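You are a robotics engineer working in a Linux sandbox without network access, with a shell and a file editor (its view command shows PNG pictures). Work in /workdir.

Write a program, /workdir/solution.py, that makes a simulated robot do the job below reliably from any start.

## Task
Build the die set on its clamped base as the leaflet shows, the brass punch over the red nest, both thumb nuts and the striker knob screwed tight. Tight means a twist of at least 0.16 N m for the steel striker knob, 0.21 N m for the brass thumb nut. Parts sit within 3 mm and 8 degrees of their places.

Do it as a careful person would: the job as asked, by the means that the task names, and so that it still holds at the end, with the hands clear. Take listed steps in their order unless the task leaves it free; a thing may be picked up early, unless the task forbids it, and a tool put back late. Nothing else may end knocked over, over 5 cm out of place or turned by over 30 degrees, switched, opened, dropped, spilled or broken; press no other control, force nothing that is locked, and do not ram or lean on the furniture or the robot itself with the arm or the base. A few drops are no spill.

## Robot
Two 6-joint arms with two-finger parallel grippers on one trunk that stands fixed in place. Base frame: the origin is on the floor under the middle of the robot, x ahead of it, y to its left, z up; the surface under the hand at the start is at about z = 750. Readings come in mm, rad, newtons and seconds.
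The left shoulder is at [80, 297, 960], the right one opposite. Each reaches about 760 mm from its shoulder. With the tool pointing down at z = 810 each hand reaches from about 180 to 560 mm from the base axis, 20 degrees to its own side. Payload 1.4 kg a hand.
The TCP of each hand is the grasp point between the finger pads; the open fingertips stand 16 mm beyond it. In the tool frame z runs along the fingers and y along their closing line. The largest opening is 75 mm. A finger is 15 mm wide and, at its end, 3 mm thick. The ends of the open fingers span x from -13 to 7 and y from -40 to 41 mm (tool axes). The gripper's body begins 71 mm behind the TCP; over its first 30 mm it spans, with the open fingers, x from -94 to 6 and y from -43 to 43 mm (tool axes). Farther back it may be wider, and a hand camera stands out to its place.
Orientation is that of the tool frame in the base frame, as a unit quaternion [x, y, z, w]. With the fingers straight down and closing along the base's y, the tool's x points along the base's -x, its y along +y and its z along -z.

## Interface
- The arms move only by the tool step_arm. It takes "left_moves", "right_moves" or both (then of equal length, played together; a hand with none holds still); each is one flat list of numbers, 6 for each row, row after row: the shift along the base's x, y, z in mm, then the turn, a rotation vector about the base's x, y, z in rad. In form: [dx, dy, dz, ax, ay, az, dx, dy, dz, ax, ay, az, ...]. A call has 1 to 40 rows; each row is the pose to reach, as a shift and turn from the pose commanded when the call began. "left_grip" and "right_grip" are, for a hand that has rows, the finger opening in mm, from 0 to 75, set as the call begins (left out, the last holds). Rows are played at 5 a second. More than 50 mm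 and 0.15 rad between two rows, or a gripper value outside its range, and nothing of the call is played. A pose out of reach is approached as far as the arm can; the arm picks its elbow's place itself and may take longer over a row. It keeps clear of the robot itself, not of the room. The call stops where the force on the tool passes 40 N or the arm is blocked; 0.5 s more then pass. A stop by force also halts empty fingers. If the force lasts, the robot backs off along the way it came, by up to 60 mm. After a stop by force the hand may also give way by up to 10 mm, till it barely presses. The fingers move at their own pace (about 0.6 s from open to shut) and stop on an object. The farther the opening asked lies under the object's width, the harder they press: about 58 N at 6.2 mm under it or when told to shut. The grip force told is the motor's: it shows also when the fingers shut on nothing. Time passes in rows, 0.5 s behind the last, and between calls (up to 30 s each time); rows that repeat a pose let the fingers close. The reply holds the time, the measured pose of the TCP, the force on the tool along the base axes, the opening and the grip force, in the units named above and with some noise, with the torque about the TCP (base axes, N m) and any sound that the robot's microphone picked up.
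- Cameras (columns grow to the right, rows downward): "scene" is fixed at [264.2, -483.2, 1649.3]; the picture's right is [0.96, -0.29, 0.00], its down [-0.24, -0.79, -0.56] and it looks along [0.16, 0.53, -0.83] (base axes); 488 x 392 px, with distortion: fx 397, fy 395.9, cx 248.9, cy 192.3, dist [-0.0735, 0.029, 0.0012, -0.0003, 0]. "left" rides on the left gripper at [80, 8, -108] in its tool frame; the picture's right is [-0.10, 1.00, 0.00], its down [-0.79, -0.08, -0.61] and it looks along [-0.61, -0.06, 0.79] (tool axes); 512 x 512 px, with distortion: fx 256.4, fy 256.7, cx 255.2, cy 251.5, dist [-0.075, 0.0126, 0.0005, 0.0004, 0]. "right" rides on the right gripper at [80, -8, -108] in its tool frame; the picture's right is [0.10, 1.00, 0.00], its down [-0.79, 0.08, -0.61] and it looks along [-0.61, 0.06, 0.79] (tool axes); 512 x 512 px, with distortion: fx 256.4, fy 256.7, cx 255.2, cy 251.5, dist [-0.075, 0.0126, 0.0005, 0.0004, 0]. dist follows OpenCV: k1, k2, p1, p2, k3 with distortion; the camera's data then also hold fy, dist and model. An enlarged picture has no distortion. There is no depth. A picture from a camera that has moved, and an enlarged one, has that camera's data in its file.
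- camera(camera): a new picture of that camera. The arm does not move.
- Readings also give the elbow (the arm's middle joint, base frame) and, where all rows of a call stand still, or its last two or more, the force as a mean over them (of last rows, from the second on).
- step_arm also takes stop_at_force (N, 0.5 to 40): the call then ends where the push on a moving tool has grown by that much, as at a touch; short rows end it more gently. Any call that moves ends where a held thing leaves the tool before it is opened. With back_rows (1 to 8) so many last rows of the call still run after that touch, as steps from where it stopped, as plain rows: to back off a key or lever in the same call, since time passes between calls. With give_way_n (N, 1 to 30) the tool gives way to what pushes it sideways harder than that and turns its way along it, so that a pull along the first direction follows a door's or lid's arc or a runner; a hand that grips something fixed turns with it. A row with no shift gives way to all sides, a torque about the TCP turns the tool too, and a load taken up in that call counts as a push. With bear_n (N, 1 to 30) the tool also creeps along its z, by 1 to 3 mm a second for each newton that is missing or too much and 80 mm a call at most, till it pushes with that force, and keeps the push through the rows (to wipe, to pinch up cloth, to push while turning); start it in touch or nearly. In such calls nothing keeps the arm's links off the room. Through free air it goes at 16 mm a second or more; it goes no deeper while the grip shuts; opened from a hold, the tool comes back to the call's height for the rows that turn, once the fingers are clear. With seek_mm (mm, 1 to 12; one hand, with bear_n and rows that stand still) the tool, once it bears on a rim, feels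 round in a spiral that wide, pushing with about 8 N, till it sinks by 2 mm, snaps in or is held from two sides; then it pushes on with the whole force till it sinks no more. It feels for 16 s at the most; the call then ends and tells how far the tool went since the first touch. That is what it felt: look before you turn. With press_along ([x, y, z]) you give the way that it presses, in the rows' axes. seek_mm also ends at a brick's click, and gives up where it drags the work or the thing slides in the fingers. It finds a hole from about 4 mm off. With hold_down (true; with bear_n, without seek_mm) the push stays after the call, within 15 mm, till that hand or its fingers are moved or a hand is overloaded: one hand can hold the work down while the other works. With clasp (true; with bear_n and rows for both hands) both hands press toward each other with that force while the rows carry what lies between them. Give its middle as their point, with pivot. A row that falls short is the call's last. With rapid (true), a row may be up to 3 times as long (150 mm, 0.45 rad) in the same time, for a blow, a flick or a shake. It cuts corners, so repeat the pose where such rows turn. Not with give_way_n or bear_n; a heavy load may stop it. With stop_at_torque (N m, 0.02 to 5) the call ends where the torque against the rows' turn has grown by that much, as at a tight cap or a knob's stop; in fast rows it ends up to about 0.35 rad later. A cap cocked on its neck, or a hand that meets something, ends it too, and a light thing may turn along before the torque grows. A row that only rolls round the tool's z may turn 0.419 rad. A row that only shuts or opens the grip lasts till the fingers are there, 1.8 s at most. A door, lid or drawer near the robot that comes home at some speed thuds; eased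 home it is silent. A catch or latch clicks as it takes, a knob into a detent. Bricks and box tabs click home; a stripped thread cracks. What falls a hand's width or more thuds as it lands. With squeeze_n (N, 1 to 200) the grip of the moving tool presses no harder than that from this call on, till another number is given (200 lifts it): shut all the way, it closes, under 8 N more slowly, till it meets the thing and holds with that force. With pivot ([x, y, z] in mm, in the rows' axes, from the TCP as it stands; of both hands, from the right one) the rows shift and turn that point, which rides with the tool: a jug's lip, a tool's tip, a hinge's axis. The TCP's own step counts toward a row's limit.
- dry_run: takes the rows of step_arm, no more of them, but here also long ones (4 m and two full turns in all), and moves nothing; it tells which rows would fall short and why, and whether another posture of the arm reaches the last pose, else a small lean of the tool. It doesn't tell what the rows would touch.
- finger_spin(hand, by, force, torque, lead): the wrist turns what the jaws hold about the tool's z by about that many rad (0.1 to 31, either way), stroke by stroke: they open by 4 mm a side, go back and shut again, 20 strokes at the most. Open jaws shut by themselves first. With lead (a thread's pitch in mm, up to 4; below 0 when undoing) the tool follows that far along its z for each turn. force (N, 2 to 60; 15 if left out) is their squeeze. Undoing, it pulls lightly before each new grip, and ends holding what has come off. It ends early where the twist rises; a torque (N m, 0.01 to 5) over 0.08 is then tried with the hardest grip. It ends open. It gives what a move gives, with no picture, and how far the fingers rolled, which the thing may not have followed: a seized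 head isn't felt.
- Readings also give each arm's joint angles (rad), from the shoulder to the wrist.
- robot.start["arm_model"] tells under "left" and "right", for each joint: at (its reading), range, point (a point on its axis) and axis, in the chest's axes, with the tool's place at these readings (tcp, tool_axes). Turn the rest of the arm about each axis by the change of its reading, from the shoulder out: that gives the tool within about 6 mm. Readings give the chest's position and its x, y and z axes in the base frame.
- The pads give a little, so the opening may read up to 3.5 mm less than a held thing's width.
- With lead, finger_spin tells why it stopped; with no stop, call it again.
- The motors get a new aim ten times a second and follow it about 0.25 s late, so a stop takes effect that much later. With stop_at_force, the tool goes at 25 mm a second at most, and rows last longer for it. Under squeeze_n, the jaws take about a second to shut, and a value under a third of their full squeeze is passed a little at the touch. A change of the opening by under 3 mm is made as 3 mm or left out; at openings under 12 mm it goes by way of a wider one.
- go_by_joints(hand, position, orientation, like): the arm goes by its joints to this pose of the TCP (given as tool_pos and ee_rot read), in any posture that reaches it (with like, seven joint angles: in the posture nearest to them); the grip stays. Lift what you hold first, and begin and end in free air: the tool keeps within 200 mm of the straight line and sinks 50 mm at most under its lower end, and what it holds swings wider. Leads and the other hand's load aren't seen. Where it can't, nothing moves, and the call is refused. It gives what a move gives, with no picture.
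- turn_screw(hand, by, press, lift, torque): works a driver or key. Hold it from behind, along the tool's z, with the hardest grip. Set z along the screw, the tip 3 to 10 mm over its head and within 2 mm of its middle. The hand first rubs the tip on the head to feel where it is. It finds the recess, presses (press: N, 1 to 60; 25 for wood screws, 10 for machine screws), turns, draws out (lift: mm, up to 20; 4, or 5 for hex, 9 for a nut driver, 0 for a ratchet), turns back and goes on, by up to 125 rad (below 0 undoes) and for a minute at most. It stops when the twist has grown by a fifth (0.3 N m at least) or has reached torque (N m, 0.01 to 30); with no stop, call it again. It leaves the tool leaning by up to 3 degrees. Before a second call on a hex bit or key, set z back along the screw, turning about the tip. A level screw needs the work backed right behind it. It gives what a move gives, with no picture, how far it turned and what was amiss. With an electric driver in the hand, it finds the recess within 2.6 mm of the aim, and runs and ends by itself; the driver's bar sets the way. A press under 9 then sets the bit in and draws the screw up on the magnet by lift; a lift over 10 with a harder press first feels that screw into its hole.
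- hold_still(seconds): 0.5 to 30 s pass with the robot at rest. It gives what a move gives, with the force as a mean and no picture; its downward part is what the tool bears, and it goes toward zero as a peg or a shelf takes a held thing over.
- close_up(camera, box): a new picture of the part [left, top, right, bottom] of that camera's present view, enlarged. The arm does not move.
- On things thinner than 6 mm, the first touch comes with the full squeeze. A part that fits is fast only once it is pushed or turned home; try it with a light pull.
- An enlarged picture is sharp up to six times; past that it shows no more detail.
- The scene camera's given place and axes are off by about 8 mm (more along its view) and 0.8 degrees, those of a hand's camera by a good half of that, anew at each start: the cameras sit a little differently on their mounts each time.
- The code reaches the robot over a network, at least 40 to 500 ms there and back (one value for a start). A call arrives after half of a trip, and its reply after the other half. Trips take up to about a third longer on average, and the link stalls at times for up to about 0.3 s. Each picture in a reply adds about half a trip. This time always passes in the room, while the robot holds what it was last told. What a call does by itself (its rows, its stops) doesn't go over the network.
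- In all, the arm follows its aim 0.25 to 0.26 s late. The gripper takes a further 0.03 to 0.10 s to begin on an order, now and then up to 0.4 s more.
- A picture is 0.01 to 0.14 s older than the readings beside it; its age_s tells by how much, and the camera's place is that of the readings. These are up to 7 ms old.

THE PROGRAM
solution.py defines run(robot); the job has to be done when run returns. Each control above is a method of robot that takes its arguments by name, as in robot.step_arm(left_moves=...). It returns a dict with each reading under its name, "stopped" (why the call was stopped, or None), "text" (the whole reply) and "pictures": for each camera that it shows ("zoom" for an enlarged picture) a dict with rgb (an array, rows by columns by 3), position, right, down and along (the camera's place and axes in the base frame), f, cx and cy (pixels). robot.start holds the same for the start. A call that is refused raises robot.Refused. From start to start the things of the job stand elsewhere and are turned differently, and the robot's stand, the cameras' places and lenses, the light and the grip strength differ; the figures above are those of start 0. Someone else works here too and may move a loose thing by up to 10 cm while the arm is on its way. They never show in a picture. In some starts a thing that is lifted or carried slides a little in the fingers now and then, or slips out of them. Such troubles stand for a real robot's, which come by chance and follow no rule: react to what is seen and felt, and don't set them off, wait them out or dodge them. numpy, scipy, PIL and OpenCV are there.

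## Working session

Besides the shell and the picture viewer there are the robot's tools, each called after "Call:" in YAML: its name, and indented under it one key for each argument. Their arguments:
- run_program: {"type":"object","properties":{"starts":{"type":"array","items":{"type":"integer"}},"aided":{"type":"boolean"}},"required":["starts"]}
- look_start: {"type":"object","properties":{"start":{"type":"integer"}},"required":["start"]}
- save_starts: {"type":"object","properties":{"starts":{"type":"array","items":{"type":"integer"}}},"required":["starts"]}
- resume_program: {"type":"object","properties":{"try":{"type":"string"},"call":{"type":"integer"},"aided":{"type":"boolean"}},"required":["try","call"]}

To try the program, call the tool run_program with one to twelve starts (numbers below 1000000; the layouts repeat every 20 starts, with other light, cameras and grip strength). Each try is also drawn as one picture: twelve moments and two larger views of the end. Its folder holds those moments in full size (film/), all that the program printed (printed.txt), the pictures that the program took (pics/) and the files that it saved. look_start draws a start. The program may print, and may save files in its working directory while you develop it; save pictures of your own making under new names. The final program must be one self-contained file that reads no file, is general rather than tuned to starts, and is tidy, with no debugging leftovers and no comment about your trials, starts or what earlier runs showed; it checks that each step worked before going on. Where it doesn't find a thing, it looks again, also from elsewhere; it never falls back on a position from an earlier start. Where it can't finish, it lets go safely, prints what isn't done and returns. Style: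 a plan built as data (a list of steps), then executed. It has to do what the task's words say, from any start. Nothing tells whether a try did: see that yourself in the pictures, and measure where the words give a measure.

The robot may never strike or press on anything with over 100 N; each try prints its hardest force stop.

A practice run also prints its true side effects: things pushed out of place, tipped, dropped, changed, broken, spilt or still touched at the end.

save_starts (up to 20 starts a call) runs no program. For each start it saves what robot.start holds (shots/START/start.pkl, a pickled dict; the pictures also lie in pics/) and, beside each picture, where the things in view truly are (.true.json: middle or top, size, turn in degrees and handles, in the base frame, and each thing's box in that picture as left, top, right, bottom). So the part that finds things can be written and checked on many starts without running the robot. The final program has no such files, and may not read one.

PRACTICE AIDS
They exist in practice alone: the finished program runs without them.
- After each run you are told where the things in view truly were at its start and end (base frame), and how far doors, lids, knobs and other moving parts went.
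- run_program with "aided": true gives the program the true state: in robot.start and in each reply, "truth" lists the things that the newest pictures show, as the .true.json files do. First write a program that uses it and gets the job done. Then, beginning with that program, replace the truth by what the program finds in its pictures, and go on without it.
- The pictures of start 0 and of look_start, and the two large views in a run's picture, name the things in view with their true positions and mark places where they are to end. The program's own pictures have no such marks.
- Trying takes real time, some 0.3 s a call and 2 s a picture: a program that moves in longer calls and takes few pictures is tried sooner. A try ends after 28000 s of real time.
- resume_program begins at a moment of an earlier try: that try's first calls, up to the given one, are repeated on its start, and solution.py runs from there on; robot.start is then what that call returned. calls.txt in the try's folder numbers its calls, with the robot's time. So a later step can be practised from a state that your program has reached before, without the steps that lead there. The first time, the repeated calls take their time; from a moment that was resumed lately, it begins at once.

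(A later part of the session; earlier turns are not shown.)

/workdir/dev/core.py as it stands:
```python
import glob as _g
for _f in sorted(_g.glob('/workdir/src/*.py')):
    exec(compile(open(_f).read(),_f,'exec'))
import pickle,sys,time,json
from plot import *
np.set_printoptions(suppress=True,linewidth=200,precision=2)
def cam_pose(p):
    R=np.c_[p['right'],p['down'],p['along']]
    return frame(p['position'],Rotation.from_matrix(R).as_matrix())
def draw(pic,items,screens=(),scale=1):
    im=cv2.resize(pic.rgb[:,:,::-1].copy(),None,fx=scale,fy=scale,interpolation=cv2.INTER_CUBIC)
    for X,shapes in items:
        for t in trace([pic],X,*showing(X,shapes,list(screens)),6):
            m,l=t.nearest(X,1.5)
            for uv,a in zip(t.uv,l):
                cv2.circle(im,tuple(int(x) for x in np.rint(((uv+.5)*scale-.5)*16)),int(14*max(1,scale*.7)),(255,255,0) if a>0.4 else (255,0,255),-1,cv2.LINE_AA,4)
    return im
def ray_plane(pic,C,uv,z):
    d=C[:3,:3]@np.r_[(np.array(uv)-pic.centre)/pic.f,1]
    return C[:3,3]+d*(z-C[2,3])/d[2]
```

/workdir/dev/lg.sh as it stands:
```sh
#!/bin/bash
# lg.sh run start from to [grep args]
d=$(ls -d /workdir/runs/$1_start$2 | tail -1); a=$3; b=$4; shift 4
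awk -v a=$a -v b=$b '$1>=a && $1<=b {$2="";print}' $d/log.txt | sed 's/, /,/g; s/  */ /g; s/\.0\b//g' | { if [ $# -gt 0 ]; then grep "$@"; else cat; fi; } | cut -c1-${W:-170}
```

```bash
cd /workdir; W=200 dev/lg.sh 034 214 0 22; W=200 dev/lg.sh 034 214 275 400
```

```text
0 STEP 0 find the base and the parts cpu 0
5 fit#0 l fingers share 0.93 n 128 moved [-3.5,-4,0.1] [0.1,-0.2,-0] r [0]
7 fit#1 l base share 0.14 n 66 moved [22.5,-3.9,0.7] [0.5,-2.4,7.1] r [2]
8 fit#2 l base share 0.12 n 63 moved [-16.7,-16.1,-5.7] [-6,1.2,8.3] r [3]
9 fit#3 l base share 0.13 n 67 moved [5.1,2.7,-2.5] [-6.7,1.2,-2.4] r [4]
10 fit#4 l peg board share 0.71 n 749 moved [3.5,-0.2,-0.3] [-1.2,-0.8,-2.5] r [5]
11 fit#5 l punch block share 0.19 n 21 moved [-8.2,-8.8,-0.1] [0,-0,11.4] r [6]
12 fit#6 l punch block share 0.91 n 34 moved [33.2,14.4,-0.6] [-0,-0,-8.7] r [7]
15 fit#7 l base share 0.73 n 362 moved [0.6,-3.8,0.8] [-0.2,-0.2,-0.8] r [9]
20 fit#8 r fingers share 0.94 n 130 moved [5.9,0.9,-1.6] [0.3,0.1,-0.2] r [11]
22 fit#9 r plate rest share 0.89 n 565 moved [0.2,0.1,-4.2] [-2.3,0.6,3.7] r [13]
22 STEP 1 take the measure of the arms cpu 3
275 fit#85 l second bush share 0.91 n 136 moved [0.1,0.3,0.7] [0.2,0.1,0] r [89]
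275 measured second bush [0.1,0.1,0.6] True lean 0.12 [([484,-54,843],-79,0),([484,74,843],-120,0)]
275 STEP 8 silver plate on the bushes cpu 19
275 grip silver plate right head -85 tilt 35 bank 0 in part 35
280 fit#86 r plate rest share 0.86 n 458 moved [3.5,-3.3,-1.5] [-0.9,-0.6,0.2] r [90]
281 fit#87 r silver plate share 0.95 n 188 moved [0.2,-0,0.1] [-0,-0.1,0] r [91]
283 fit#88 r silver plate share 0.96 n 226 moved [-0.6,-0.1,-0.2] [-0,-0.1,0] r [92]
287 fit#89 r held silver plate share 0.93 n 193 moved [-0.7,-0,-0] [0,-0,0.1] r [93]
287 picked 39.6 off [-0.3,-0,-1] [0,-0,-0]
292 fit#90 r held silver plate share 0.89 n 186 moved [-0.2,-0.1,0] [0,0.1,-0] r [94]
292 fit#91 r base share 0.68 n 384 moved [-1.4,4,1.4] [0.6,0.2,0.3] r [94]
292 look miss [1.4,-47.9,60.2] lean 0.76 w 39.6
293 approach head 90 tilt 34 bank 0
295 fit#92 r held silver plate share 0.89 n 186 moved [0.1,0,-0] [-0,-0,-0] r [95]
295 fit#93 r base share 0.78 n 174 moved [0.2,0.8,1.7] [0.1,0.3,-0.2] r [95]
295 look miss [-0.8,-0.2,55.5] lean 0.12 w 39.6
297 aim 48 0 aside [-0,-0] trim [-0.1,-0,-0.7] miss [0.5,0.2,50]
298 down 46.5 True miss [-0.7,-0.5,45.6] F [11,5.2,-0.8]
299 down 44 True miss [-0.4,-0,44.4] F [-3.8,-2,-1.3]
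300 down 40 True miss [-0.3,-0.6,39.2] F [3.5,1.1,0.1]
302 fit#94 r held silver plate share 0.89 n 178 moved [0,-0,-0] [0,-0,-0] r [96]
302 fit#95 r base share 0.72 n 145 moved [-0.2,-0,-0.2] [0,0.1,-0.1] r [96]
302 look miss [-0.2,0.4,27.9] lean 0.17 w 39.6
306 aim 22 0 aside [-0,-0] trim [1.1,-0.8,-2.1] miss [0.2,-1.9,23.1]
307 down 20.5 True miss [1.7,0.4,20.8] F [-7.3,-2,-1.3]
308 down 18 True miss [-0.2,-0.8,16.6] F [0.1,0.6,-0.4]
309 down 14 True miss [0,-0.4,14.3] F [2.1,1.2,0.4]
310 down 2.5 True miss [0.4,-0.5,2.3] F [-9,-4.1,-2]
311 down -1 True miss [0.7,-0.4,-0.6] F [-1.7,-0.3,3.5]
312 down -3 True miss [0.8,-0.2,-1.1] F [-2.2,0.1,3.7]
313 TRUTH silver punch plate [484,9,842] 90 0
315 fit#96 r base share 0.68 n 351 moved [1.2,0.2,0.4] [0.1,-0.2,-0] r [97]
316 fit#97 r silver plate share 0.93 n 188 moved [-0.1,-0.2,-0.1] [0,0.2,-0.1] r [98]
316 measured silver plate [-0,-0.1,-0.1] True lean 0.1 [([484,9,842],90,0)]
316 STEP 9 brass punch over the red nest cpu 22
316 grip brass punch left head -17 tilt 30 bank 0 in part 29
321 fit#98 l punch block share 0.72 n 282 moved [0.3,0.3,-2.1] [0.5,0.2,-0.5] r [99]
322 fit#99 l brass punch share 0.85 n 67 moved [0.3,0.6,-0.7] [-0,0,-0] r [100]
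324 fit#100 l brass punch share 0.9 n 68 moved [0.5,0.1,-0.1] [0,0,-0] r [101]
328 fit#101 l held brass punch share 0.88 n 75 moved [0.5,0.8,0.4] [0.3,0.1,-0] r [102]
328 picked 17.2 off [-0.3,-0,0] [-0.1,-0.3,0.1]
333 fit#102 l held brass punch share 0.89 n 76 moved [0.2,0.2,-0.3] [-0.2,0.2,-0] r [103,104]
333 fit#103 l silver plate share 0.88 n 129 moved [2.9,-2.5,1.5] [-0.2,-0.6,-0.1] r [103,104]
333 look miss [-3.3,2.7,40.6] lean 0.99 w 17.2
333 approach head -89 tilt 29 bank 0
336 fit#104 l held brass punch share 0.9 n 70 moved [0.5,0.5,-0.3] [0.2,-0.1,-0] r [105,106]
336 fit#105 l silver plate share 0.92 n 135 moved [-0.5,-0,-0.1] [-0.1,0,0.1] r [105,106]
336 look miss [-0,0.9,33.4] lean 0.19 w 17.2
340 aim 28 0 aside [0,-0] trim [0.5,-0.5,0.3] miss [0.3,0.6,30.2]
341 down 26.5 True miss [-0.1,-0.3,26.7] F [8.8,-3.3,1.1]
342 down 24 True miss [1.1,0.5,24.7] F [-8.8,4.1,-3.1]
343 down 20 True miss [0.9,0.6,21.4] F [-2.7,1.5,1]
344 down 2.5 True miss [-0.2,0.3,1.3] F [-1.4,0.6,0.9]
345 down -1 True miss [0.3,0.3,-0.6] F [2.4,-1.1,-0.2]
346 down -3 True miss [0.8,0.3,-1.7] F [-7,2.6,0.8]
347 TRUTH black punch [484,32,839] -139 0
349 fit#106 l silver plate share 0.84 n 198 moved [-0,0.2,-0.2] [-0,-0,-0.1] r [107]
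350 fit#107 l brass punch share 0.88 n 52 moved [0.2,0,-0.4] [-0.2,0.4,-0] r [108]
350 measured brass punch [0.1,0,-0.4] True lean 0.4 [([633,-14,775],-68,0)]
350 STEP 10 black punch over the blue nest cpu 24
350 grip black punch right head 42 tilt 50 bank 0 in part 50
355 fit#108 r punch block share 0.73 n 224 moved [-5.6,1.3,-0.6] [-0.1,0.2,0.3] r [109]
356 fit#109 r black punch share 0.88 n 65 moved [-0.3,0.4,-0.3] [-0.1,-0,0] r [110]
358 fit#110 r black punch share 0.94 n 62 moved [-0.5,0.2,0.5] [0,-0,0] r [111]
362 fit#111 r held black punch share 0.92 n 84 moved [-0.1,-0.2,0.3] [-0.1,0.1,-0] r [112]
362 picked 17.2 off [1.8,0.1,-0.4] [0,0.2,0.3]
367 fit#112 r held black punch share 0.87 n 79 moved [0,-0,-0] [-0,-0,-0] r [113,114]
367 fit#113 r silver plate share 0.84 n 253 moved [-0.3,0.3,0.5] [0.2,0.2,-0.4] r [113,114]
367 look miss [-1.9,-0.4,41.1] lean 0.47 w 17.2
367 approach head -29 tilt 49 bank 0
370 fit#114 r held black punch share 0.85 n 77 moved [0,-0.1,0] [-0,0,0] r [115,116]
370 fit#115 r silver plate share 0.85 n 247 moved [-0.1,0.2,0.8] [0.1,0.1,-0.2] r [115,116]
370 look miss [-1.3,0.2,33.7] lean 0.18 w 17.2
374 aim 28 0 aside [0,0] trim [-0.2,0.3,-0.3] miss [1.7,-2.2,29.2]
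375 down 26.5 True miss [0.7,1.8,25.3] F [-6,-8.1,-0.8]
376 down 24 True miss [-0.7,1,24] F [5,6.3,-0.7]
377 down 20 True miss [0.4,0.7,18.1] F [-4,-4.5,-0.4]
378 down 2.5 True miss [-0.6,-0.5,2.6] F [-0.8,-1.6,2.6]
379 down -1 True miss [-0.5,-0.1,-1.2] F [-4.7,-4.8,2.8]
380 down -3 True miss [-0.1,0.2,-1.5] F [-4.6,-5.1,4.3]
381 TRUTH brass punch [484,-13,839] -140 0
383 fit#116 r silver plate share 0.76 n 268 moved [1.3,1.1,0.6] [0,0.1,-0.3] r [117]
384 fit#117 r black punch share 0.93 n 82 moved [0.4,0.2,0.1] [-0.4,0.2,-0] r [118]
384 measured black punch [0.2,0.1,0.1] True lean 0.44 [([484,32,839],-139,0)]
384 STEP 11 green plate on the posts cpu 27
384 grip green plate right head -85 tilt 35 bank 0 in part 34
388 fit#118 r plate rest share 0.76 n 250 moved [0.2,-3.6,-1.1] [-0.9,-0.3,0.2] r [119]
389 fit#119 r green plate share 0.89 n 147 moved [-0.2,-0,0.3] [-0,0.1,0.1] r [120]
391 fit#120 r green plate share 0.88 n 174 moved [-0,0.6,-0.2] [0.1,-0,-0] r [121]
395 fit#121 r held green plate share 0.81 n 139 moved [0.4,-0,-0] [-0,-0,-0.1] r [122]
395 picked 33.8 off [-1.5,-0,-0.5] [0.2,-0,0.2]
395 PRINT green plate on the posts: the right arm has no safe way
395 PRINT green plate on the posts: the right arm has no safe way
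399 down 8 True miss [-0.3,1.3,7.9] F [-1.8,-1.6,0.8]
400 down 4 True miss [-0.3,-0.1,3.6] F [0.6,1.8,-1.3]
```

View /workdir/runs/034_start214/film.png

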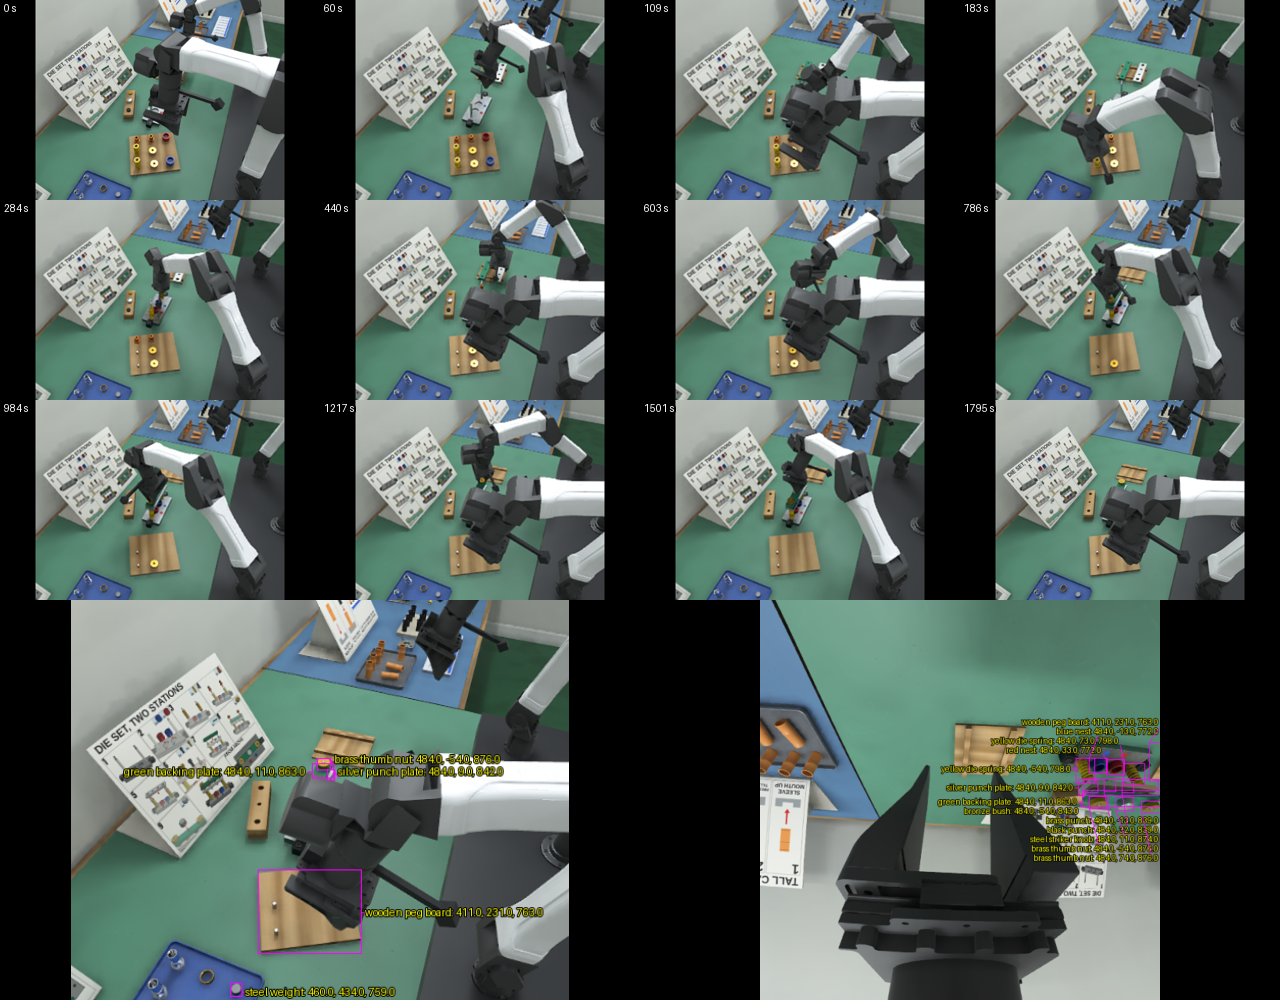

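```bash
cd /workdir; cat dev/show.py; python3 dev/show.py 034 214 400 r1 r6 r7 r99 r100 r101; cat src/b_vision.py
```

```text
"""show.py run start size items: N = overlay of fit N (N_i: its picture i; N! = before the fit), rN = raw picture"""
from core import *
def load(run,start):
    d=f'/workdir/runs/{run}_start{start}'; return d,pickle.load(open(d+'/fits.pkl','rb'))
def pic_of(d,key,white=1.0): return Picture(dict(rgb=cv2.imread(f'{d}/raw/{key[0]:03d}.jpg')[:,:,::-1],f=key[1],cx=key[2],cy=key[3]),white)
class A: pass
def rebuild(F):
    arm=A(); arm.side=F['side']; arm.q=F['q']; arm.mount=F['mount']; arm.width=F['width']; arm.grip=F['grip']; arm.camera=lambda: F['camera']
    S=Scene([arm],make_things())
    for t in S.things.values(): t.on=None
    for n,(p,on) in F['poses'].items(): S[n].pose=p; S[n].on=S.things.get(on)
    arm.held=S.things.get(F['held'])
    if F['name']=='fingers': return finger_outline(arm.width),[]
    th=S[F['name']]
    return (th.shapes if F['by']=='see_held' else S.laden(th)),S.screens(arm,th)
if __name__=='__main__':
    d,FS=load(sys.argv[1],sys.argv[2]); size=int(sys.argv[3]); ims=[]
    for k in sys.argv[4:]:
        if k[0]=='r': ims.append(cv2.imread(f'{d}/raw/{int(k[1:]):03d}.jpg')); continue
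        before=k.endswith('!'); k=k.rstrip('!').split('_'); F=FS[int(k[0])]; shapes,screens=rebuild(F)
        for key in (F['pics'] if len(k)==1 else [F['pics'][int(k[1])]]): ims.append(draw(pic_of(d,key),[(F['X0'] if before else F['X'],shapes)],screens))
    montage([i[::-1,::-1].copy() for i in ims],'/workdir/tmp/m.png',min(len(ims),1600//size),size)
# ---------------------------------------------------------------- fitting shapes to pictures

DIRECTIONS = 12
COLOURS = {"table": [(-0.22, 0.08), (-0.4, 0.14)], "green": [(-0.7, 0.2)], "grey": [(0.0, 0.0)], "wood": [(0.2, 0.3)],
           "gold": [(0.22, 0.8), (0.65, 0.85)], "red": [(0.4, -0.05), (1.0, -0.05)], "blue": [(-0.18, -0.3)]}
COLOURS["paint"] = COLOURS["red"] + COLOURS["blue"]


class Picture:
    """An enlarged picture: a pinhole camera without distortion."""

    def __init__(self, data, white=1.0):
        self.rgb, self.f, self.white = data["rgb"], float(data["f"]), white
        self.centre = np.array([data["cx"], data["cy"]], float)
        self.size = np.array(self.rgb.shape[1::-1])
        self.smooth = cv2.GaussianBlur(np.sqrt(self.rgb.astype(np.float32) + 4) * 22, (0, 0), 0.8)

    def project(self, P):
        return P[..., :2] / np.maximum(P[..., 2:], 1) * self.f + self.centre

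    def shows(self, P, border=4):
        uv = self.project(P)
        return (P[..., 2] > 20) & (uv > border).all(-1) & (uv < self.size - 1 - border).all(-1)

    def sample(self, uv, image=None):
        uv = np.asarray(uv, np.float32)
        grid = uv.reshape(len(uv), -1, 2)
        image = self.smooth if image is None else image
        out = cv2.remap(image, grid, None, cv2.INTER_LINEAR, borderMode=cv2.BORDER_REPLICATE)
        return out.reshape(uv.shape[:-1] + image.shape[2:])

    def chroma(self):
        """For each pixel, the logarithms of red over green and of green over blue."""
        levels = np.log(cv2.GaussianBlur(np.float32(self.rgb / self.white), (0, 0), 0.7) + 12)
        return levels[..., :2] - levels[..., 1:]

    def colours(self):
        """For each named colour, which pixels have it. Black is what is far darker than most of the picture."""
        samples = [sample for name in COLOURS for sample in COLOURS[name]]
        nearest = np.array([((self.chroma - np.float32(sample)) ** 2).sum(2) for sample in samples]).argmin(0)
        masks = {name: np.float32([sample in COLOURS[name] for sample in samples])[nearest] for name in COLOURS}
        level = self.smooth.max(2)
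        return dict(masks, black=np.float32(level < 0.64 * np.percentile(level, 70)))

    def edge_profiles(self, uv, normal, reach):
        """How strongly, and how clearly from 0 to 1, an edge runs across each normal, pixel by pixel."""
        steps = np.arange(-reach - 1, reach + 2)[None, None, :, None]
        sides = np.array([-2.0, 0.0, 2.0])[None, :, None, None]
        tangent = normal[:, ::-1] * (1, -1)
        colour = self.sample(uv[:, None, None] + steps * normal[:, None, None] + sides * tangent[:, None, None])
        across = norm((colour[:, :, 2:] - colour[:, :, :-2]).mean(1), axis=-1) / 2
        lengthwise = norm(colour[:, 2, 1:-1] - colour[:, 0, 1:-1], axis=-1) / 4
        clear = np.maximum(across - 0.7 * lengthwise, 0)
        return across, clear ** 2 / (clear ** 2 + 3.0 ** 2)

    def edge_distances(self):
        """At half size and for each direction, the distance to the nearest edge that runs that way."""
        small = cv2.resize(self.smooth, tuple((self.size // 2).tolist()), interpolation=cv2.INTER_AREA)
        dx, dy = cv2.Sobel(small, cv2.CV_32F, 1, 0), cv2.Sobel(small, cv2.CV_32F, 0, 1)
        doubled = cv2.GaussianBlur(np.dstack([(dx * dx - dy * dy).sum(2), (2 * dx * dy).sum(2)]), (0, 0), 0.7)
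        runs = np.arctan2(doubled[..., 1], doubled[..., 0]) / 2 + np.pi / 2
        edges = cv2.Canny(dx.astype(np.int16), dy.astype(np.int16), 16, 36, L2gradient=True) > 0
        masks = [edges & (np.abs(wrap(np.degrees(runs) - k * 180 / DIRECTIONS, 180)) < 17) for k in range(DIRECTIONS)]
        return 2 * np.minimum([cv2.distanceTransform(np.uint8(~mask), cv2.DIST_L2, 3) for mask in masks], 250)

    def edge_votes(self, Q, along, width):
        """For trial sets of edge points (camera frame), how much nearer than by chance the picture's edges are."""
        near = 1 / (1 + (self.edge_distances / width) ** 2)
        size = 2 * int(2 * width + 10) + 1
        table = np.pad(near - np.array([cv2.blur(layer, (size, size)) for layer in near]), ((0, 0), (1, 1), (1, 1)))
        flat_on = Q[..., :2] / np.maximum(Q[..., 2:], 1)
        runs = along[..., :2] - flat_on * along[..., 2:]
        layer = np.rint(np.arctan2(runs[..., 1], runs[..., 0]) * DIRECTIONS / np.pi).astype(np.int32) % DIRECTIONS
        uv = np.clip((flat_on * self.f + self.centre + 0.5) / 2 + 1, 0, self.size // 2 + 1).astype(np.int32)
        return table[layer, uv[..., 1], uv[..., 0]].sum(-1)


Fit = namedtuple("Fit", "pose doubt share count")


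class Traces:
    """The edges that a picture shows near those of a body at pose X (camera frame)."""

    def __init__(self, picture, X, P, along, reach):
        self.picture, self.P = picture, P
        Q = apply(X, P)
        self.uv = picture.project(Q)
        tangent = picture.project(Q + 0.1 * along @ X[:3, :3].T) - self.uv
        self.normal = tangent[:, ::-1] * (1, -1) / np.maximum(norm(tangent, axis=1), 1e-9)[:, None]
        strength, clear = picture.edge_profiles(self.uv, self.normal, reach)
        a, b, c = strength[:, :-2], strength[:, 1:-1], strength[:, 2:]
        self.peaks = np.where((b >= a) & (b > c), clear[:, 1:-1], 0)
        self.peaks *= np.sqrt(b / np.maximum(cv2.dilate(b, np.ones((1, 9), np.uint8)), 1e-6))
        self.offsets = np.arange(1 - reach, reach) + 0.5 * (c - a) / np.maximum(2 * b - a - c, 1e-6)
        self.noise = np.hypot(0.5, 0.12 * picture.f / Q[:, 2])

    def rates(self, X):
        """Pixels along each normal for a twist of the body."""
        Q = apply(X, self.P)
        pull = np.c_[self.normal, -(self.normal * Q[:, :2]).sum(1) / Q[:, 2]] * (self.picture.f / Q[:, 2:])
        return np.c_[pull, np.cross(Q, pull)]

    def nearest(self, X, slack):
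        """For each point the miss to the likeliest edge, and how likely that is."""
        miss = self.offsets - ((self.picture.project(apply(X, self.P)) - self.uv) * self.normal).sum(1)[:, None]
        likely = self.peaks * np.exp(-0.5 * np.minimum((miss / (slack * self.noise[:, None])) ** 2, 50))
        best = likely.argmax(1)[:, None]
        return np.take_along_axis(miss, best, 1)[:, 0], np.take_along_axis(likely, best, 1)[:, 0]


def showing(X, shapes, screens):
    """The edge points of a body at pose X, and their directions, that nothing hides."""
    eye = inv(X)[:3, 3]
    P, along, shows = edges_of(shapes, eye)
    shows &= np.abs((along * (P - eye)).sum(1)) < 0.97 * norm(P - eye, axis=1)
    shows[shows] = ~hidden(apply(X, P[shows]), [(X, shapes, -0.25), *screens])
    return P[shows], along[shows]


def trace(pictures, X, P, along, reach):
    """Trace each edge point in the most enlarged picture that holds it."""
    out, left = [], np.ones(len(P), bool)
    for picture in sorted(pictures, key=lambda p: -p.f):
        use = left & picture.shows(apply(X, P))
        if use.sum() >= 4:
            out.append(Traces(picture, X, P[use], along[use], reach))
            left &= ~use
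    return out


def polish(traces, X0, doubt, u, slacks):
    """Robust least squares for the pose moved(X0, doubt @ u), with u held near 0."""
    for slack in slacks:
        X = moved(X0, doubt @ u)
        H, g, score = np.eye(len(u)), -u, -0.5 * u @ u
        for t in traces:
            miss, likely = t.nearest(X, slack)
            J = t.rates(X) @ doubt
            w = likely / (2 * t.noise) ** 2
            H, g, score = H + J.T @ (J * w[:, None]), g + J.T @ (w * miss), score + likely.sum()
        u = u + np.linalg.solve(H, g)
    return score, u, H


def search(picture, X, P, along, doubt, rng):
    """Likely poses within the doubt, unlike each other: random trials that gather round the best ones."""
    few = rng.permutation(len(P))[:110]
    Q, along, worth = apply(X, P[few]), along[few] @ X[:3, :3].T, len(P) / len(few)
    nudged = np.array([apply(M, Q) for M in screws(0.1 * doubt.T)])
    pixels = (picture.project(nudged) - picture.project(Q)).reshape(6, -1) * 10
    values, ways = np.linalg.eigh(pixels @ pixels.T / len(Q))
    extents = np.sqrt(np.maximum(values, 1e-9))

    def cells(width):
        return np.prod(np.hypot(1, 2.2 * extents / width))

    width = next(w for w in 3 * 1.2 ** np.arange(30) if cells(w) < 1500)
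    trials = 1.25 * rng.standard_normal((int(np.clip(6 * cells(width), 300, 9000)), 6))
    while True:
        M = screws(trials @ doubt.T).astype(np.float32)
        turns = M[:, :3, :3].transpose(0, 2, 1)
        votes = picture.edge_votes(np.float32(Q) @ turns + M[:, None, :3, 3], np.float32(along) @ turns, width)
        ranked, best = trials[np.argsort(0.25 * (trials ** 2).sum(1) - worth * votes)[:400]], []
        while len(ranked) and len(best) < (24 if width > 3.1 else 4):
            best.append(ranked[0])
            ranked = ranked[norm((ranked - ranked[0]) @ ways * extents, axis=1) > 1.2 * width]
        if width <= 3.1:
            return best
        steps = rng.standard_normal((60 * len(best), 6)) * np.minimum(0.45 * width / extents, 0.6) @ ways.T
        trials, width = np.vstack([best, np.repeat(best, 60, 0) + steps]), max(3.0, 0.65 * width)


def fit(pictures, X, shapes, doubt, screens=()):
    """The pose in the camera's frame, near X, at which the shapes' edges lie on the pictures' edges.
    Also the doubt left, and the share and number of the edge points that were found."""
    values, vectors = np.linalg.eigh(doubt @ doubt.T)
    doubt = vectors * np.sqrt(np.maximum(values, 0))
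    P, along = showing(X, shapes, screens)
    if len(P) < 8:
        return Fit(X, doubt, 0.0, 0)
    widest = max(pictures, key=lambda p: p.shows(apply(X, P)).sum() + p.f * 1e-4)
    starts = [np.zeros(6), *search(widest, X, P, along, doubt, np.random.default_rng(0))]
    tries = [polish(trace(pictures, moved(X, doubt @ u), P, along, 12), X, doubt, u, (4, 3, 2, 2, 1.5, 1.5))
             for u in starts]
    _, u, _ = max(tries, key=lambda r: r[0])
    traces = trace(pictures, moved(X, doubt @ u), *showing(moved(X, doubt @ u), shapes, screens), 8)
    _, u, H = polish(traces, X, doubt, u, (3, 2, 2, 1.5, 1.5, 1.5))
    X = moved(X, doubt @ u)
    found = np.concatenate([t.nearest(X, 1.5)[1] for t in traces] + [[0]])
    return Fit(X, doubt @ np.linalg.cholesky(np.linalg.inv(H)), found.mean(), found.sum())


def colour_matches(picture, camera, patches, middle, reach, floor, yaws=range(0, 360, 10), cell=4.0):
    """Upright poses near `middle` at which patches, each (colour, points, weight), show their colours: best first."""
    pad = int(max(norm(points[:, :2], axis=1).max() for _, points, _ in patches) / cell) + 2
    n = 2 * int(reach / cell) + 1
    steps = (np.arange(n + 2 * pad) - n // 2 - pad) * cell
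    grid = np.stack(np.meshgrid(middle[0] + steps, middle[1] + steps, [floor], indexing="ij"), -1)[:, :, 0]

    @functools.lru_cache(maxsize=None)
    def plan(colour, z):
        P = apply(inv(camera), grid + UP * z)
        return cv2.blur(picture.sample(picture.project(P), picture.colours[colour]) * picture.shows(P), (2, 2))

    scores = np.zeros((len(yaws), n, n), np.float32)
    for score, yaw in zip(scores, yaws):
        for colour, points, weight in patches:
            total = np.zeros_like(score)
            for x, y, z in np.rint(apply(flat(0, 0, 0, yaw), points) / (cell, cell, 8) + (pad, pad, 0)).astype(int):
                total += plan(colour, 8 * z)[x:x + n, y:y + n]
            score += total * (weight / len(points))
    scores /= sum(max(weight, 0) for _, _, weight in patches)
    for _ in range(3):
        k, i, j = np.unravel_index(scores.argmax(), scores.shape)
        yield scores[k, i, j], flat(*grid[i + pad, j + pad], yaws[k])
        scores[np.abs(wrap(np.array(yaws) - yaws[k])) < 35, max(0, i - 6):i + 7, max(0, j - 6):j + 7] = 0
```

View /workdir/tmp/m.png

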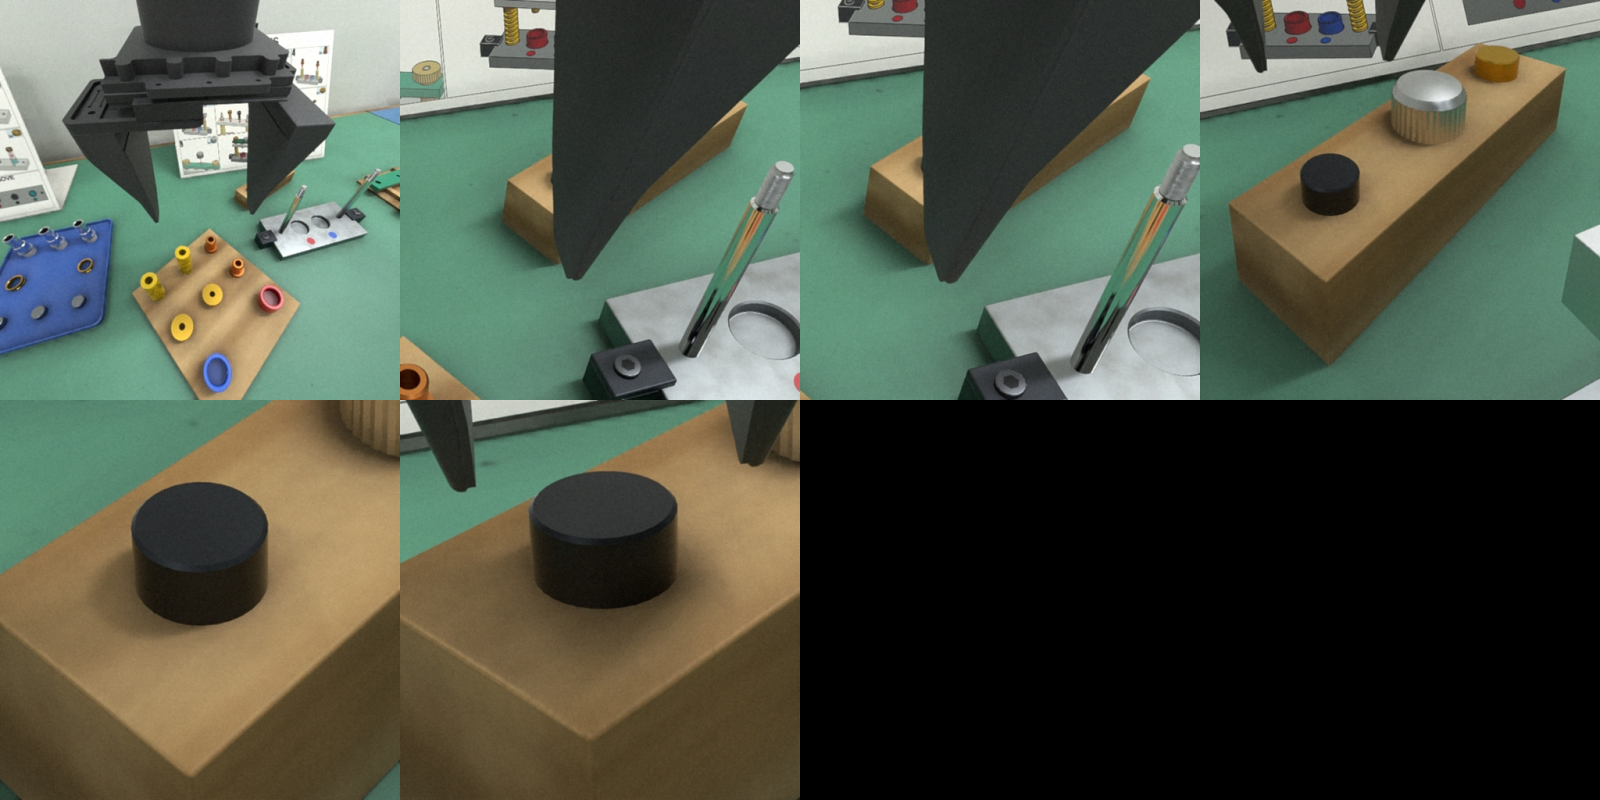

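```bash
cd /workdir; cat src/g_skills.py src/d_arm.py; for s in 212 213 215 216 217 218 219 221 224 235 239; do echo "== $s"; grep "PRINT" runs/034_start$s/log.txt | cut -c1-140; done
```

```text
# ---------------------------------------------------------------- moving about and looking

SAFE = TABLE + STUD_TIP + 14  # the hand travels above this height
HOVER = TABLE + 80  # and above this one it is clear of all loose things


def grip_pose(part, heading, tilt, bank=0.0):
    """The tool's pose in a part's frame: the fingers' lowest corner comes down to the part's `hold`."""
    R, t = tool_axes(heading, tilt, bank), np.radians(tilt)
    rise = (FINGER_TIP - PAD[2]) * np.cos(t) + (FINGER_BACK - PAD[0]) * np.sin(t)
    return frame(UP * (part.hold + rise) - R @ PAD, R)


def waist_grip(part, heading, tilt):
    R = tool_axes(heading, tilt)
    return frame(UP * part.waist[0] - R @ PAD, R)


def lowest(arm, poses):
    points = hand_corners(75)
    if arm.held is not None:
        points = np.vstack([points, apply(arm.grip, arm.held.corners)])
    return min(apply(T, points)[:, 2].min() for T in poses)


def raised(arm, pose, height):
    """The pose lifted till the hand is above a height, and drawn toward the shoulder if reach calls for it."""
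    pose = shifted(pose, UP * max(0.0, height - lowest(arm, [pose])))
    back = unit((arm.chain.points[0] - pose[:3, 3]) * (1, 1, 0))
    options = np.array([shifted(pose, back * d) for d in range(0, 160, 8)])
    return options[np.argmax(arm.room(options) > 0.06)]


def go_over(arm, goal, opening=None):
    """Rise, travel over everything, and come down to a pose."""
    for extra in (0, 15, 30, 60):
        start, end = raised(arm, arm.tool(), SAFE + extra), raised(arm, goal, SAFE + extra)
        if lowest(arm, arm.chain.forward(np.linspace(*arm.chain.inverse([start, end]), 12))[0]) > SAFE - 4:
            break
    else:
        raise Trouble(f"the {arm.side} arm has no safe way")
    if gap(start, arm.tool())[0] > 3:
        arm.slide(start, 120)
    arm.travel(arm.postures(end)[0], 0.7 if arm.held else 1.0, opening=opening)
    if gap(end, goal)[0] > 1:
        arm.slide(goal, 90)


def park(arm):
    if gap(arm.tool(), arm.rest)[0] > 45:
        go_over(arm, arm.rest)


def face(arm, target, aside=0.0, distance=330.0):
    """Go where the camera has a point in the part of its view that the fingers leave free; False if out of reach."""
    x, y, _ = target - arm.chain.points[0]
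    axes = [tool_axes(np.degrees(np.arctan2(y, x)) + aside, tilt) for tilt in range(15 if aside else 5, 50, 5)]
    poses = [frame(target - R @ apply(arm.mount, unit([0, -0.42, 1]) * distance), R) for R in axes]
    poses = [shifted(T, UP * max(0.0, SAFE - lowest(arm, [T]))) for T in poses]
    within = arm.room(poses) > 0.12
    if within.any():
        go_over(arm, poses[within.argmax()], opening=75)
        if not arm.knows_mount:
            find_fingers(arm)
    return within.any()


def find_fingers(arm):
    """Measure how the camera sits on the hand."""
    shapes = finger_outline(arm.width)
    picture = arm.picture(apply(inv(arm.mount), shapes[0].points), margin=25)
    found = fit([picture], inv(arm.mount), shapes, modes(inv(arm.mount), 4.0, 0.15))
    if found.share > 0.6:
        arm.mount, arm.knows_mount = inv(found.pose), True


def warmth(arm, picture, points):
    """How much more red than blue a picture shows at some points."""
    return np.median(picture.sample(picture.project(apply(inv(arm.camera()), points)), picture.chroma).sum(1))


def ease(arm, scene, poses, lift, opening, but):
    """How well each tool pose suits: within reach and clear of things, also on the way up."""
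    poses = np.array(poses)
    room = np.minimum(arm.room(poses), arm.room([shifted(T, UP * lift) for T in poses]))
    score, within = np.full(len(poses), -np.inf), room > 0.07
    points = scene.points(but)
    clear = np.min([clearance(frame(UP * up) @ poses[within], opening, points) for up in (0, 25, 50)], axis=0)
    score[within] = np.minimum(clear, 7) + 3 * np.minimum(clear - 1, 0) + 14 * np.minimum(room[within], 0.3)
    return score


def ease_at_seat(arm, scene, part, poses, gate):
    """The same for tool poses that hold a part in its seat; it may fall the last few millimetres."""
    return ease(arm, scene, frame(UP * 3) @ poses, gate + 13, part.width + 6, [part])


def see_held(scene, arm, pictures):
    """Measure how the part lies in the fingers: it can slide between the pads, and turn.
    Its distance from the camera shows poorly, so that is kept unless the part has clearly moved."""
    part, tool, best = arm.held, inv(arm.mount), None
    for shift, angle in ((2.0, 1.0), (6.0, 8.0), (6.0, 35.0)):
        doubt = modes(tool @ frame(PAD), (shift, 0.3, shift), (0.3, angle, 0.3))
        found = fit(pictures, tool @ arm.grip, part.shapes, doubt, scene.screens(arm, part))
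        if best is None or found.share > best.share + 0.07:
            best = found
        if best.share > 0.62:
            break
    if best.share < GOOD_SHARE:
        return False
    before, now = (apply(X, UP * 0.7 * part.height) for X in (tool @ arm.grip, best.pose))
    kept = part.is_round and norm(np.cross(unit(now), before)) < 1.5
    arm.grip = arm.mount @ shifted(best.pose, kept * unit(now) * (norm(before) - norm(now)))
    return True
# ---------------------------------------------------------------- the arms

JOINTS = [0, 1, 3, 4, 5, 6]
BAND = np.array([0.9, 4.6, 2.2, 10.0, 9.5, 8.3]) * 1e-3  # how far friction keeps a joint off its aim, rad
GIVE = np.array([0.0, 1.8, 2.5, 22.0, 35.0, 0.0]) * 1e-6  # how far a load turns a joint, rad for each N mm
STRAIGHTEST_ELBOW = 0.5  # rad; stretched farther, the arm swings
SHUT = 4.0  # mm; fingers this close hold nothing
READING_NOISE, JOINT_NOISE = np.array([0.1, 0.1, 0.1, 6e-4, 6e-4, 6e-4]), 1e-3


class Chain:
    """An arm's kinematics, for many postures at once."""

    def __init__(self, model, chest):
        self.at, self.limits, points, axes = (np.array(model[key], float)[JOINTS]
                                              for key in ("at", "range", "point", "axis"))
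        self.points, self.axes = apply(chest, points), axes @ chest[:3, :3].T / norm(axes, axis=1)[:, None]
        self.tool = chest @ frame(model["tcp"], turn(turn_of(np.array(model["tool_axes"]).T)))
        self.ends = self.limits + (0.01, -0.01)
        self.limits[2, 0] = STRAIGHTEST_ELBOW

    def forward(self, q):
        """Tool poses, and their Jacobians about the tool point."""
        q = np.atleast_2d(q)
        T, places, axes = np.tile(np.eye(4), (len(q), 1, 1)), [], []
        for point, axis, angle in zip(self.points, self.axes, (q - self.at).T):
            places.append(T[:, :3, :3] @ point + T[:, :3, 3])
            axes.append(T[:, :3, :3] @ axis)
            step = np.tile(np.eye(4), (len(q), 1, 1))
            step[:, :3, :3] = turn(np.outer(angle, axis))
            step[:, :3, 3] = point - step[:, :3, :3] @ point
            T = T @ step
        T = T @ self.tool
        places, axes = np.array(places), np.array(axes)
        return T, np.concatenate([np.cross(axes, T[:, :3, 3] - places), axes], axis=2).transpose(1, 2, 0)

    def pose(self, q):
        return self.forward(q)[0][0]

    def inverse(self, goals):
        """Elbow-up postures for tool poses; NaN where a pose is out of reach."""
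        goals = np.reshape(goals, (-1, 4, 4))
        out = goals[:, :2, 3] - 170 * goals[:, :2, 2] - 44 * goals[:, :2, 0] - self.points[0, :2]
        now = self.points[3, :2] - self.points[0, :2]
        q = np.tile([0.0, 0.6, 1.4, 0.8, np.pi / 2, 0.0], (len(goals), 1))
        q[:, 0] = self.at[0] + self.axes[0, 2] * (np.arctan2(out[:, 1], out[:, 0]) - np.arctan2(now[1], now[0]))
        weights, busy = np.array([1, 1, 1, 200, 200, 200.0]), np.arange(len(goals))
        for _ in range(30):
            T, J = self.forward(q[busy])
            G, J = goals[busy], J * weights[:, None]
            miss = np.c_[G[:, :3, 3] - T[:, :3, 3], turn_of(G[:, :3, :3] @ T[:, :3, :3].transpose(0, 2, 1))] * weights
            Jt = J.transpose(0, 2, 1)
            step = np.linalg.solve(Jt @ J + 20 * np.eye(6), Jt @ miss[:, :, None])[:, :, 0]
            q[busy] += step / np.maximum(1, np.abs(step).max(1, keepdims=True) / 0.4)
            q[:, 2] = np.maximum(q[:, 2], 0.2)
            busy = busy[norm(miss, axis=1) > 0.02]
            if len(busy) == 0:
                break
        q[busy] = np.nan
        return q

    def room(self, q):
        """How far each posture is from the nearest joint limit."""
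        return np.nan_to_num(np.minimum(q - self.limits[:, 0], self.limits[:, 1] - q).min(-1), nan=-1.0)


class Trouble(Exception):
    """A step didn't go as it should."""


def eased(n):
    return (1 - np.cos(np.linspace(0, np.pi, n + 1)[1:])) / 2


class Arm:
    """One arm. `q` is what the motors read; the joints truly stand at `q + offsets`."""

    def __init__(self, robot, side):
        self.robot, self.side = robot, side
        self.outward = np.array([0, 1.0 if side == "left" else -1.0, 0])
        self.rest = frame((300, 0, 1000) + 350 * self.outward, tool_axes(0, 20))
        chest = frame(robot.start["chest position"], turn(turn_of(np.array(robot.start["chest axes"]).T)))
        self.chain = Chain(robot.start["arm_model"][side], chest)
        self.mount, self.white, self.knows_mount = nominal_mount(side), 1.0, False
        self.offsets, self.band, self.way = np.zeros(6), BAND, np.zeros(6)
        self.read(robot.start)
        self.command, self.unsure = self.chain.pose(self.q), 0.3  # the pose that the robot was last told
        self.held = self.grip = None  # the part in the hand, and its pose in the tool frame
        self.opening = self.width  # as last ordered

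    def read(self, reply):
        self.stopped = reply.get("stopped") or next((reply[key] for key in reply if "out of reach" in key), None)
        self.width, self.force = reply[self.side + "_width"], np.array(reply[self.side + "_ft_force"])
        q = np.array(reply[self.side + "_joint angles"], float)[JOINTS]
        R = Rotation.from_quat(reply[self.side + "_ee_rot"]).as_matrix()
        (T,), (J,) = self.chain.forward(q)
        miss = np.r_[reply[self.side + "_tool_pos"] - T[:3, 3], turn_of(R @ T[:3, :3].T)] / READING_NOISE
        J = J / READING_NOISE[:, None]
        self.q = q + np.linalg.solve(J.T @ J + np.eye(6) / JOINT_NOISE ** 2, J.T @ miss)

    def tool(self):
        return self.chain.pose(self.q + self.offsets)

    def camera(self):
        return self.tool() @ self.mount

    def postures(self, poses):
        return self.chain.inverse(poses) - self.offsets

    def room(self, poses):
        """How far tool poses are from the joints' limits; none if hand or wrist come near the other hand's rest."""
        poses, other = np.reshape(poses, (-1, 4, 4)), self.rest[:2, 3] * (1, -1)
        apart = np.min([norm(poses[:, :2, 3] - back * poses[:, :2, 2] - other, axis=1) for back in (0, 200)], axis=0)
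        return np.where(apart > 200, self.chain.room(self.postures(poses)), -1.0)

    def weight(self):
        return 0.0 if self.held is None else 9.81 * self.held.mass

    def play(self, poses, opening=None, **options):
        """Send commanded poses as rows; False if the robot stopped the call."""
        counts = [int(1 + max(d / 49, angle / 8.5)) for d, angle in map(gap, [self.command, *poses], poses)]
        poses = [between(A, B, (i + 1) / n) for A, B, n in zip([self.command, *poses], poses, counts) for i in range(n)]
        for first in range(0, len(poses), 40):
            part, start = np.array(poses[first:first + 40]), self.command
            rows = np.c_[part[:, :3, 3] - start[:3, 3], turn_of(part[:, :3, :3] @ start[:3, :3].T)]
            call = {self.side + "_moves": rows.ravel().tolist(), **options}
            if opening is not None:
                call[self.side + "_grip"] = self.opening = float(np.clip(opening, 0, 75))
            self.read(self.robot.step_arm(**call))
            self.command = part[-1]
            if self.stopped:
                self.command, self.way, self.unsure = self.chain.pose(self.q), np.zeros(6), 0.8
                return False
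        return True

    def follow(self, path, free=True, **options):
        """Run through postures, each aim led by the joints' friction and the load. `free` expects no touch."""
        if self.chain.room(path).min() < min(0, self.chain.room(self.q)) - 0.05:
            raise Trouble("a pose is out of reach")
        aims, mark = [], self.q
        for q, J in zip(path, self.chain.forward(path)[1]):
            moves = np.abs(q - mark) > 0.15 * BAND
            self.way, mark = np.where(moves, np.sign(q - mark), self.way), np.where(moves, q, mark)
            aims.append(np.clip(q + self.way * self.band + self.weight() * GIVE * J[2], *self.chain.ends.T))
        done = self.play(self.chain.forward(aims + aims[-1:])[0], **options)
        if self.held is not None and self.width < SHUT:
            raise Trouble(f"the {self.held.name} slipped out of the fingers")
        if free and (not done or gap(*self.chain.forward([self.q, path[-1]])[0])[0] > 45):
            raise Trouble(f"the {self.side} arm didn't get where it was sent", self.stopped or "")
        if free and np.abs(path[-1] - path[max(0, len(path) - 3)]).max() < 0.06:
            self.learn(path[-1])
        return done

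    def learn(self, wanted):
        """Put part of a miss in free air down to the wrist's friction, and part to the command."""
        self.band = self.band + 0.08 * np.clip((wanted - self.q) * self.way, -0.005, 0.005) * (BAND > 0.005)
        T, goal = self.chain.forward([self.q, wanted])[0]
        step = between(np.eye(4), inv(goal) @ T, self.unsure)
        self.command, self.unsure = self.command @ step, max(0.12, 0.6 * self.unsure)

    def calm_rows(self, q):
        """In how many rows the arm gets to a posture without being left swinging."""
        return 2 + int(18 * np.sqrt(np.nan_to_num(np.abs(q - self.q)[:3]).max()))

    def travel(self, q, pace=1.0, **options):
        """Go to a posture by the joints."""
        poses = self.chain.forward(np.linspace(self.q, q, 21))[0]
        longest = max(max(d / 42, angle / 7) for d, angle in map(gap, poses, poses[1:]))
        rows = max(self.calm_rows(q), int(np.ceil(20 * longest * np.pi / 2 / pace)))
        return self.follow(self.q + np.outer(eased(rows), q - self.q), **options)

    def slide(self, goal, speed=60.0, **options):
        """Take the tool straight to a pose, at a mean speed in mm/s."""
        start = self.tool()
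        distance, angle = gap(start, goal)
        rows = max(self.calm_rows(self.postures(goal)[0]), int(np.ceil(max(5 * distance / speed, angle / 4.5))))
        return self.follow(self.postures([between(start, goal, s) for s in eased(rows)]), **options)

    def set_fingers(self, opening, **options):
        return self.play([self.command], opening, **options)

    def picture(self, points, margin=12.0):
        """An enlarged picture that holds these points of the camera's frame."""
        points = points[points[:, 2] > 25]
        flat_on = points[:, :2] / points[:, 2:]
        uv = np.clip(256 + 256 * flat_on * (1 - 0.06 * np.minimum((flat_on ** 2).sum(1, keepdims=True), 2)), 0, 511)
        half = int(np.clip(np.ptp(uv, axis=0).max() / 2 + margin, 42, 255))
        u, v = np.clip((uv.min(0) + uv.max(0)) / 2, half, 511 - half).astype(int).tolist()
        reply = self.robot.close_up(camera=self.side, box=[u - half, v - half, u + half, v + half])
        return Picture(reply["pictures"]["zoom"], self.white)

    def view(self):
        """All that the camera sees. The grey body of the gripper tells the colour of the light."""
        data = self.robot.close_up(camera=self.side, box=[0, 0, 512, 512])["pictures"]["zoom"]
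        grey = data["rgb"][440:500, 220:292].mean((0, 1)) + 1
        self.white = grey / grey.mean()
        return Picture(data, self.white)
== 212
 745 1636.0 PRINT The die set is built.
== 213
 539 1046.0 PRINT second thumb nut on its post: the second nut isn't where it was
 775 1819.7 PRINT The die set is built.
== 215
 782 1739.9 PRINT The die set is built.
== 216
 744 1922.9 PRINT The die set is built.
== 217
 856 1818.0 PRINT The die set is built.
== 218
 808 1763.4 PRINT The die set is built.
== 219
 776 1825.0 PRINT striker knob in the green plate: the knob doesn't take its thread
 905 2051.0 PRINT striker knob in the green plate: the knob doesn't take its thread
 906 2054.5 PRINT striker knob in the green plate: a pose is out of reach
1036 2282.2 PRINT striker knob in the green plate: the knob doesn't take its thread
1162 2504.9 PRINT striker knob in the green plate: the knob doesn't take its thread
1163 2508.5 PRINT striker knob in the green plate: a pose is out of reach
1358 3046.0 PRINT The die set is built.
== 221
 436  713.2 PRINT first thumb nut on its post: the first nut isn't where it was
 873 1726.3 PRINT striker knob in the green plate: the knob doesn't take its thread
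 998 1902.8 PRINT striker knob in the green plate: the knob doesn't take its thread
1134 2333.0 PRINT The die set is built.
== 224
 404  815.7 PRINT green plate on the posts: the green plate sticks above its place
 760 2026.6 PRINT The die set is built.
== 235
 755 1885.0 PRINT The die set is built.
== 239
 788 1646.6 PRINT striker knob in the green plate: the knob doesn't take its thread
 905 1826.2 PRINT striker knob in the green plate: the knob doesn't take its thread
 906 1829.2 PRINT striker knob in the green plate: a pose is out of reach
1027 2014.7 PRINT striker knob in the green plate: the knob doesn't take its thread
1150 2202.6 PRINT striker knob in the green plate: the knob doesn't take its thread
1151 2205.8 PRINT striker knob in the green plate: a pose is out of reach
1276 2395.6 PRINT striker knob in the green plate: the knob doesn't take its thread
1469 2889.7 PRINT The die set is built.
```

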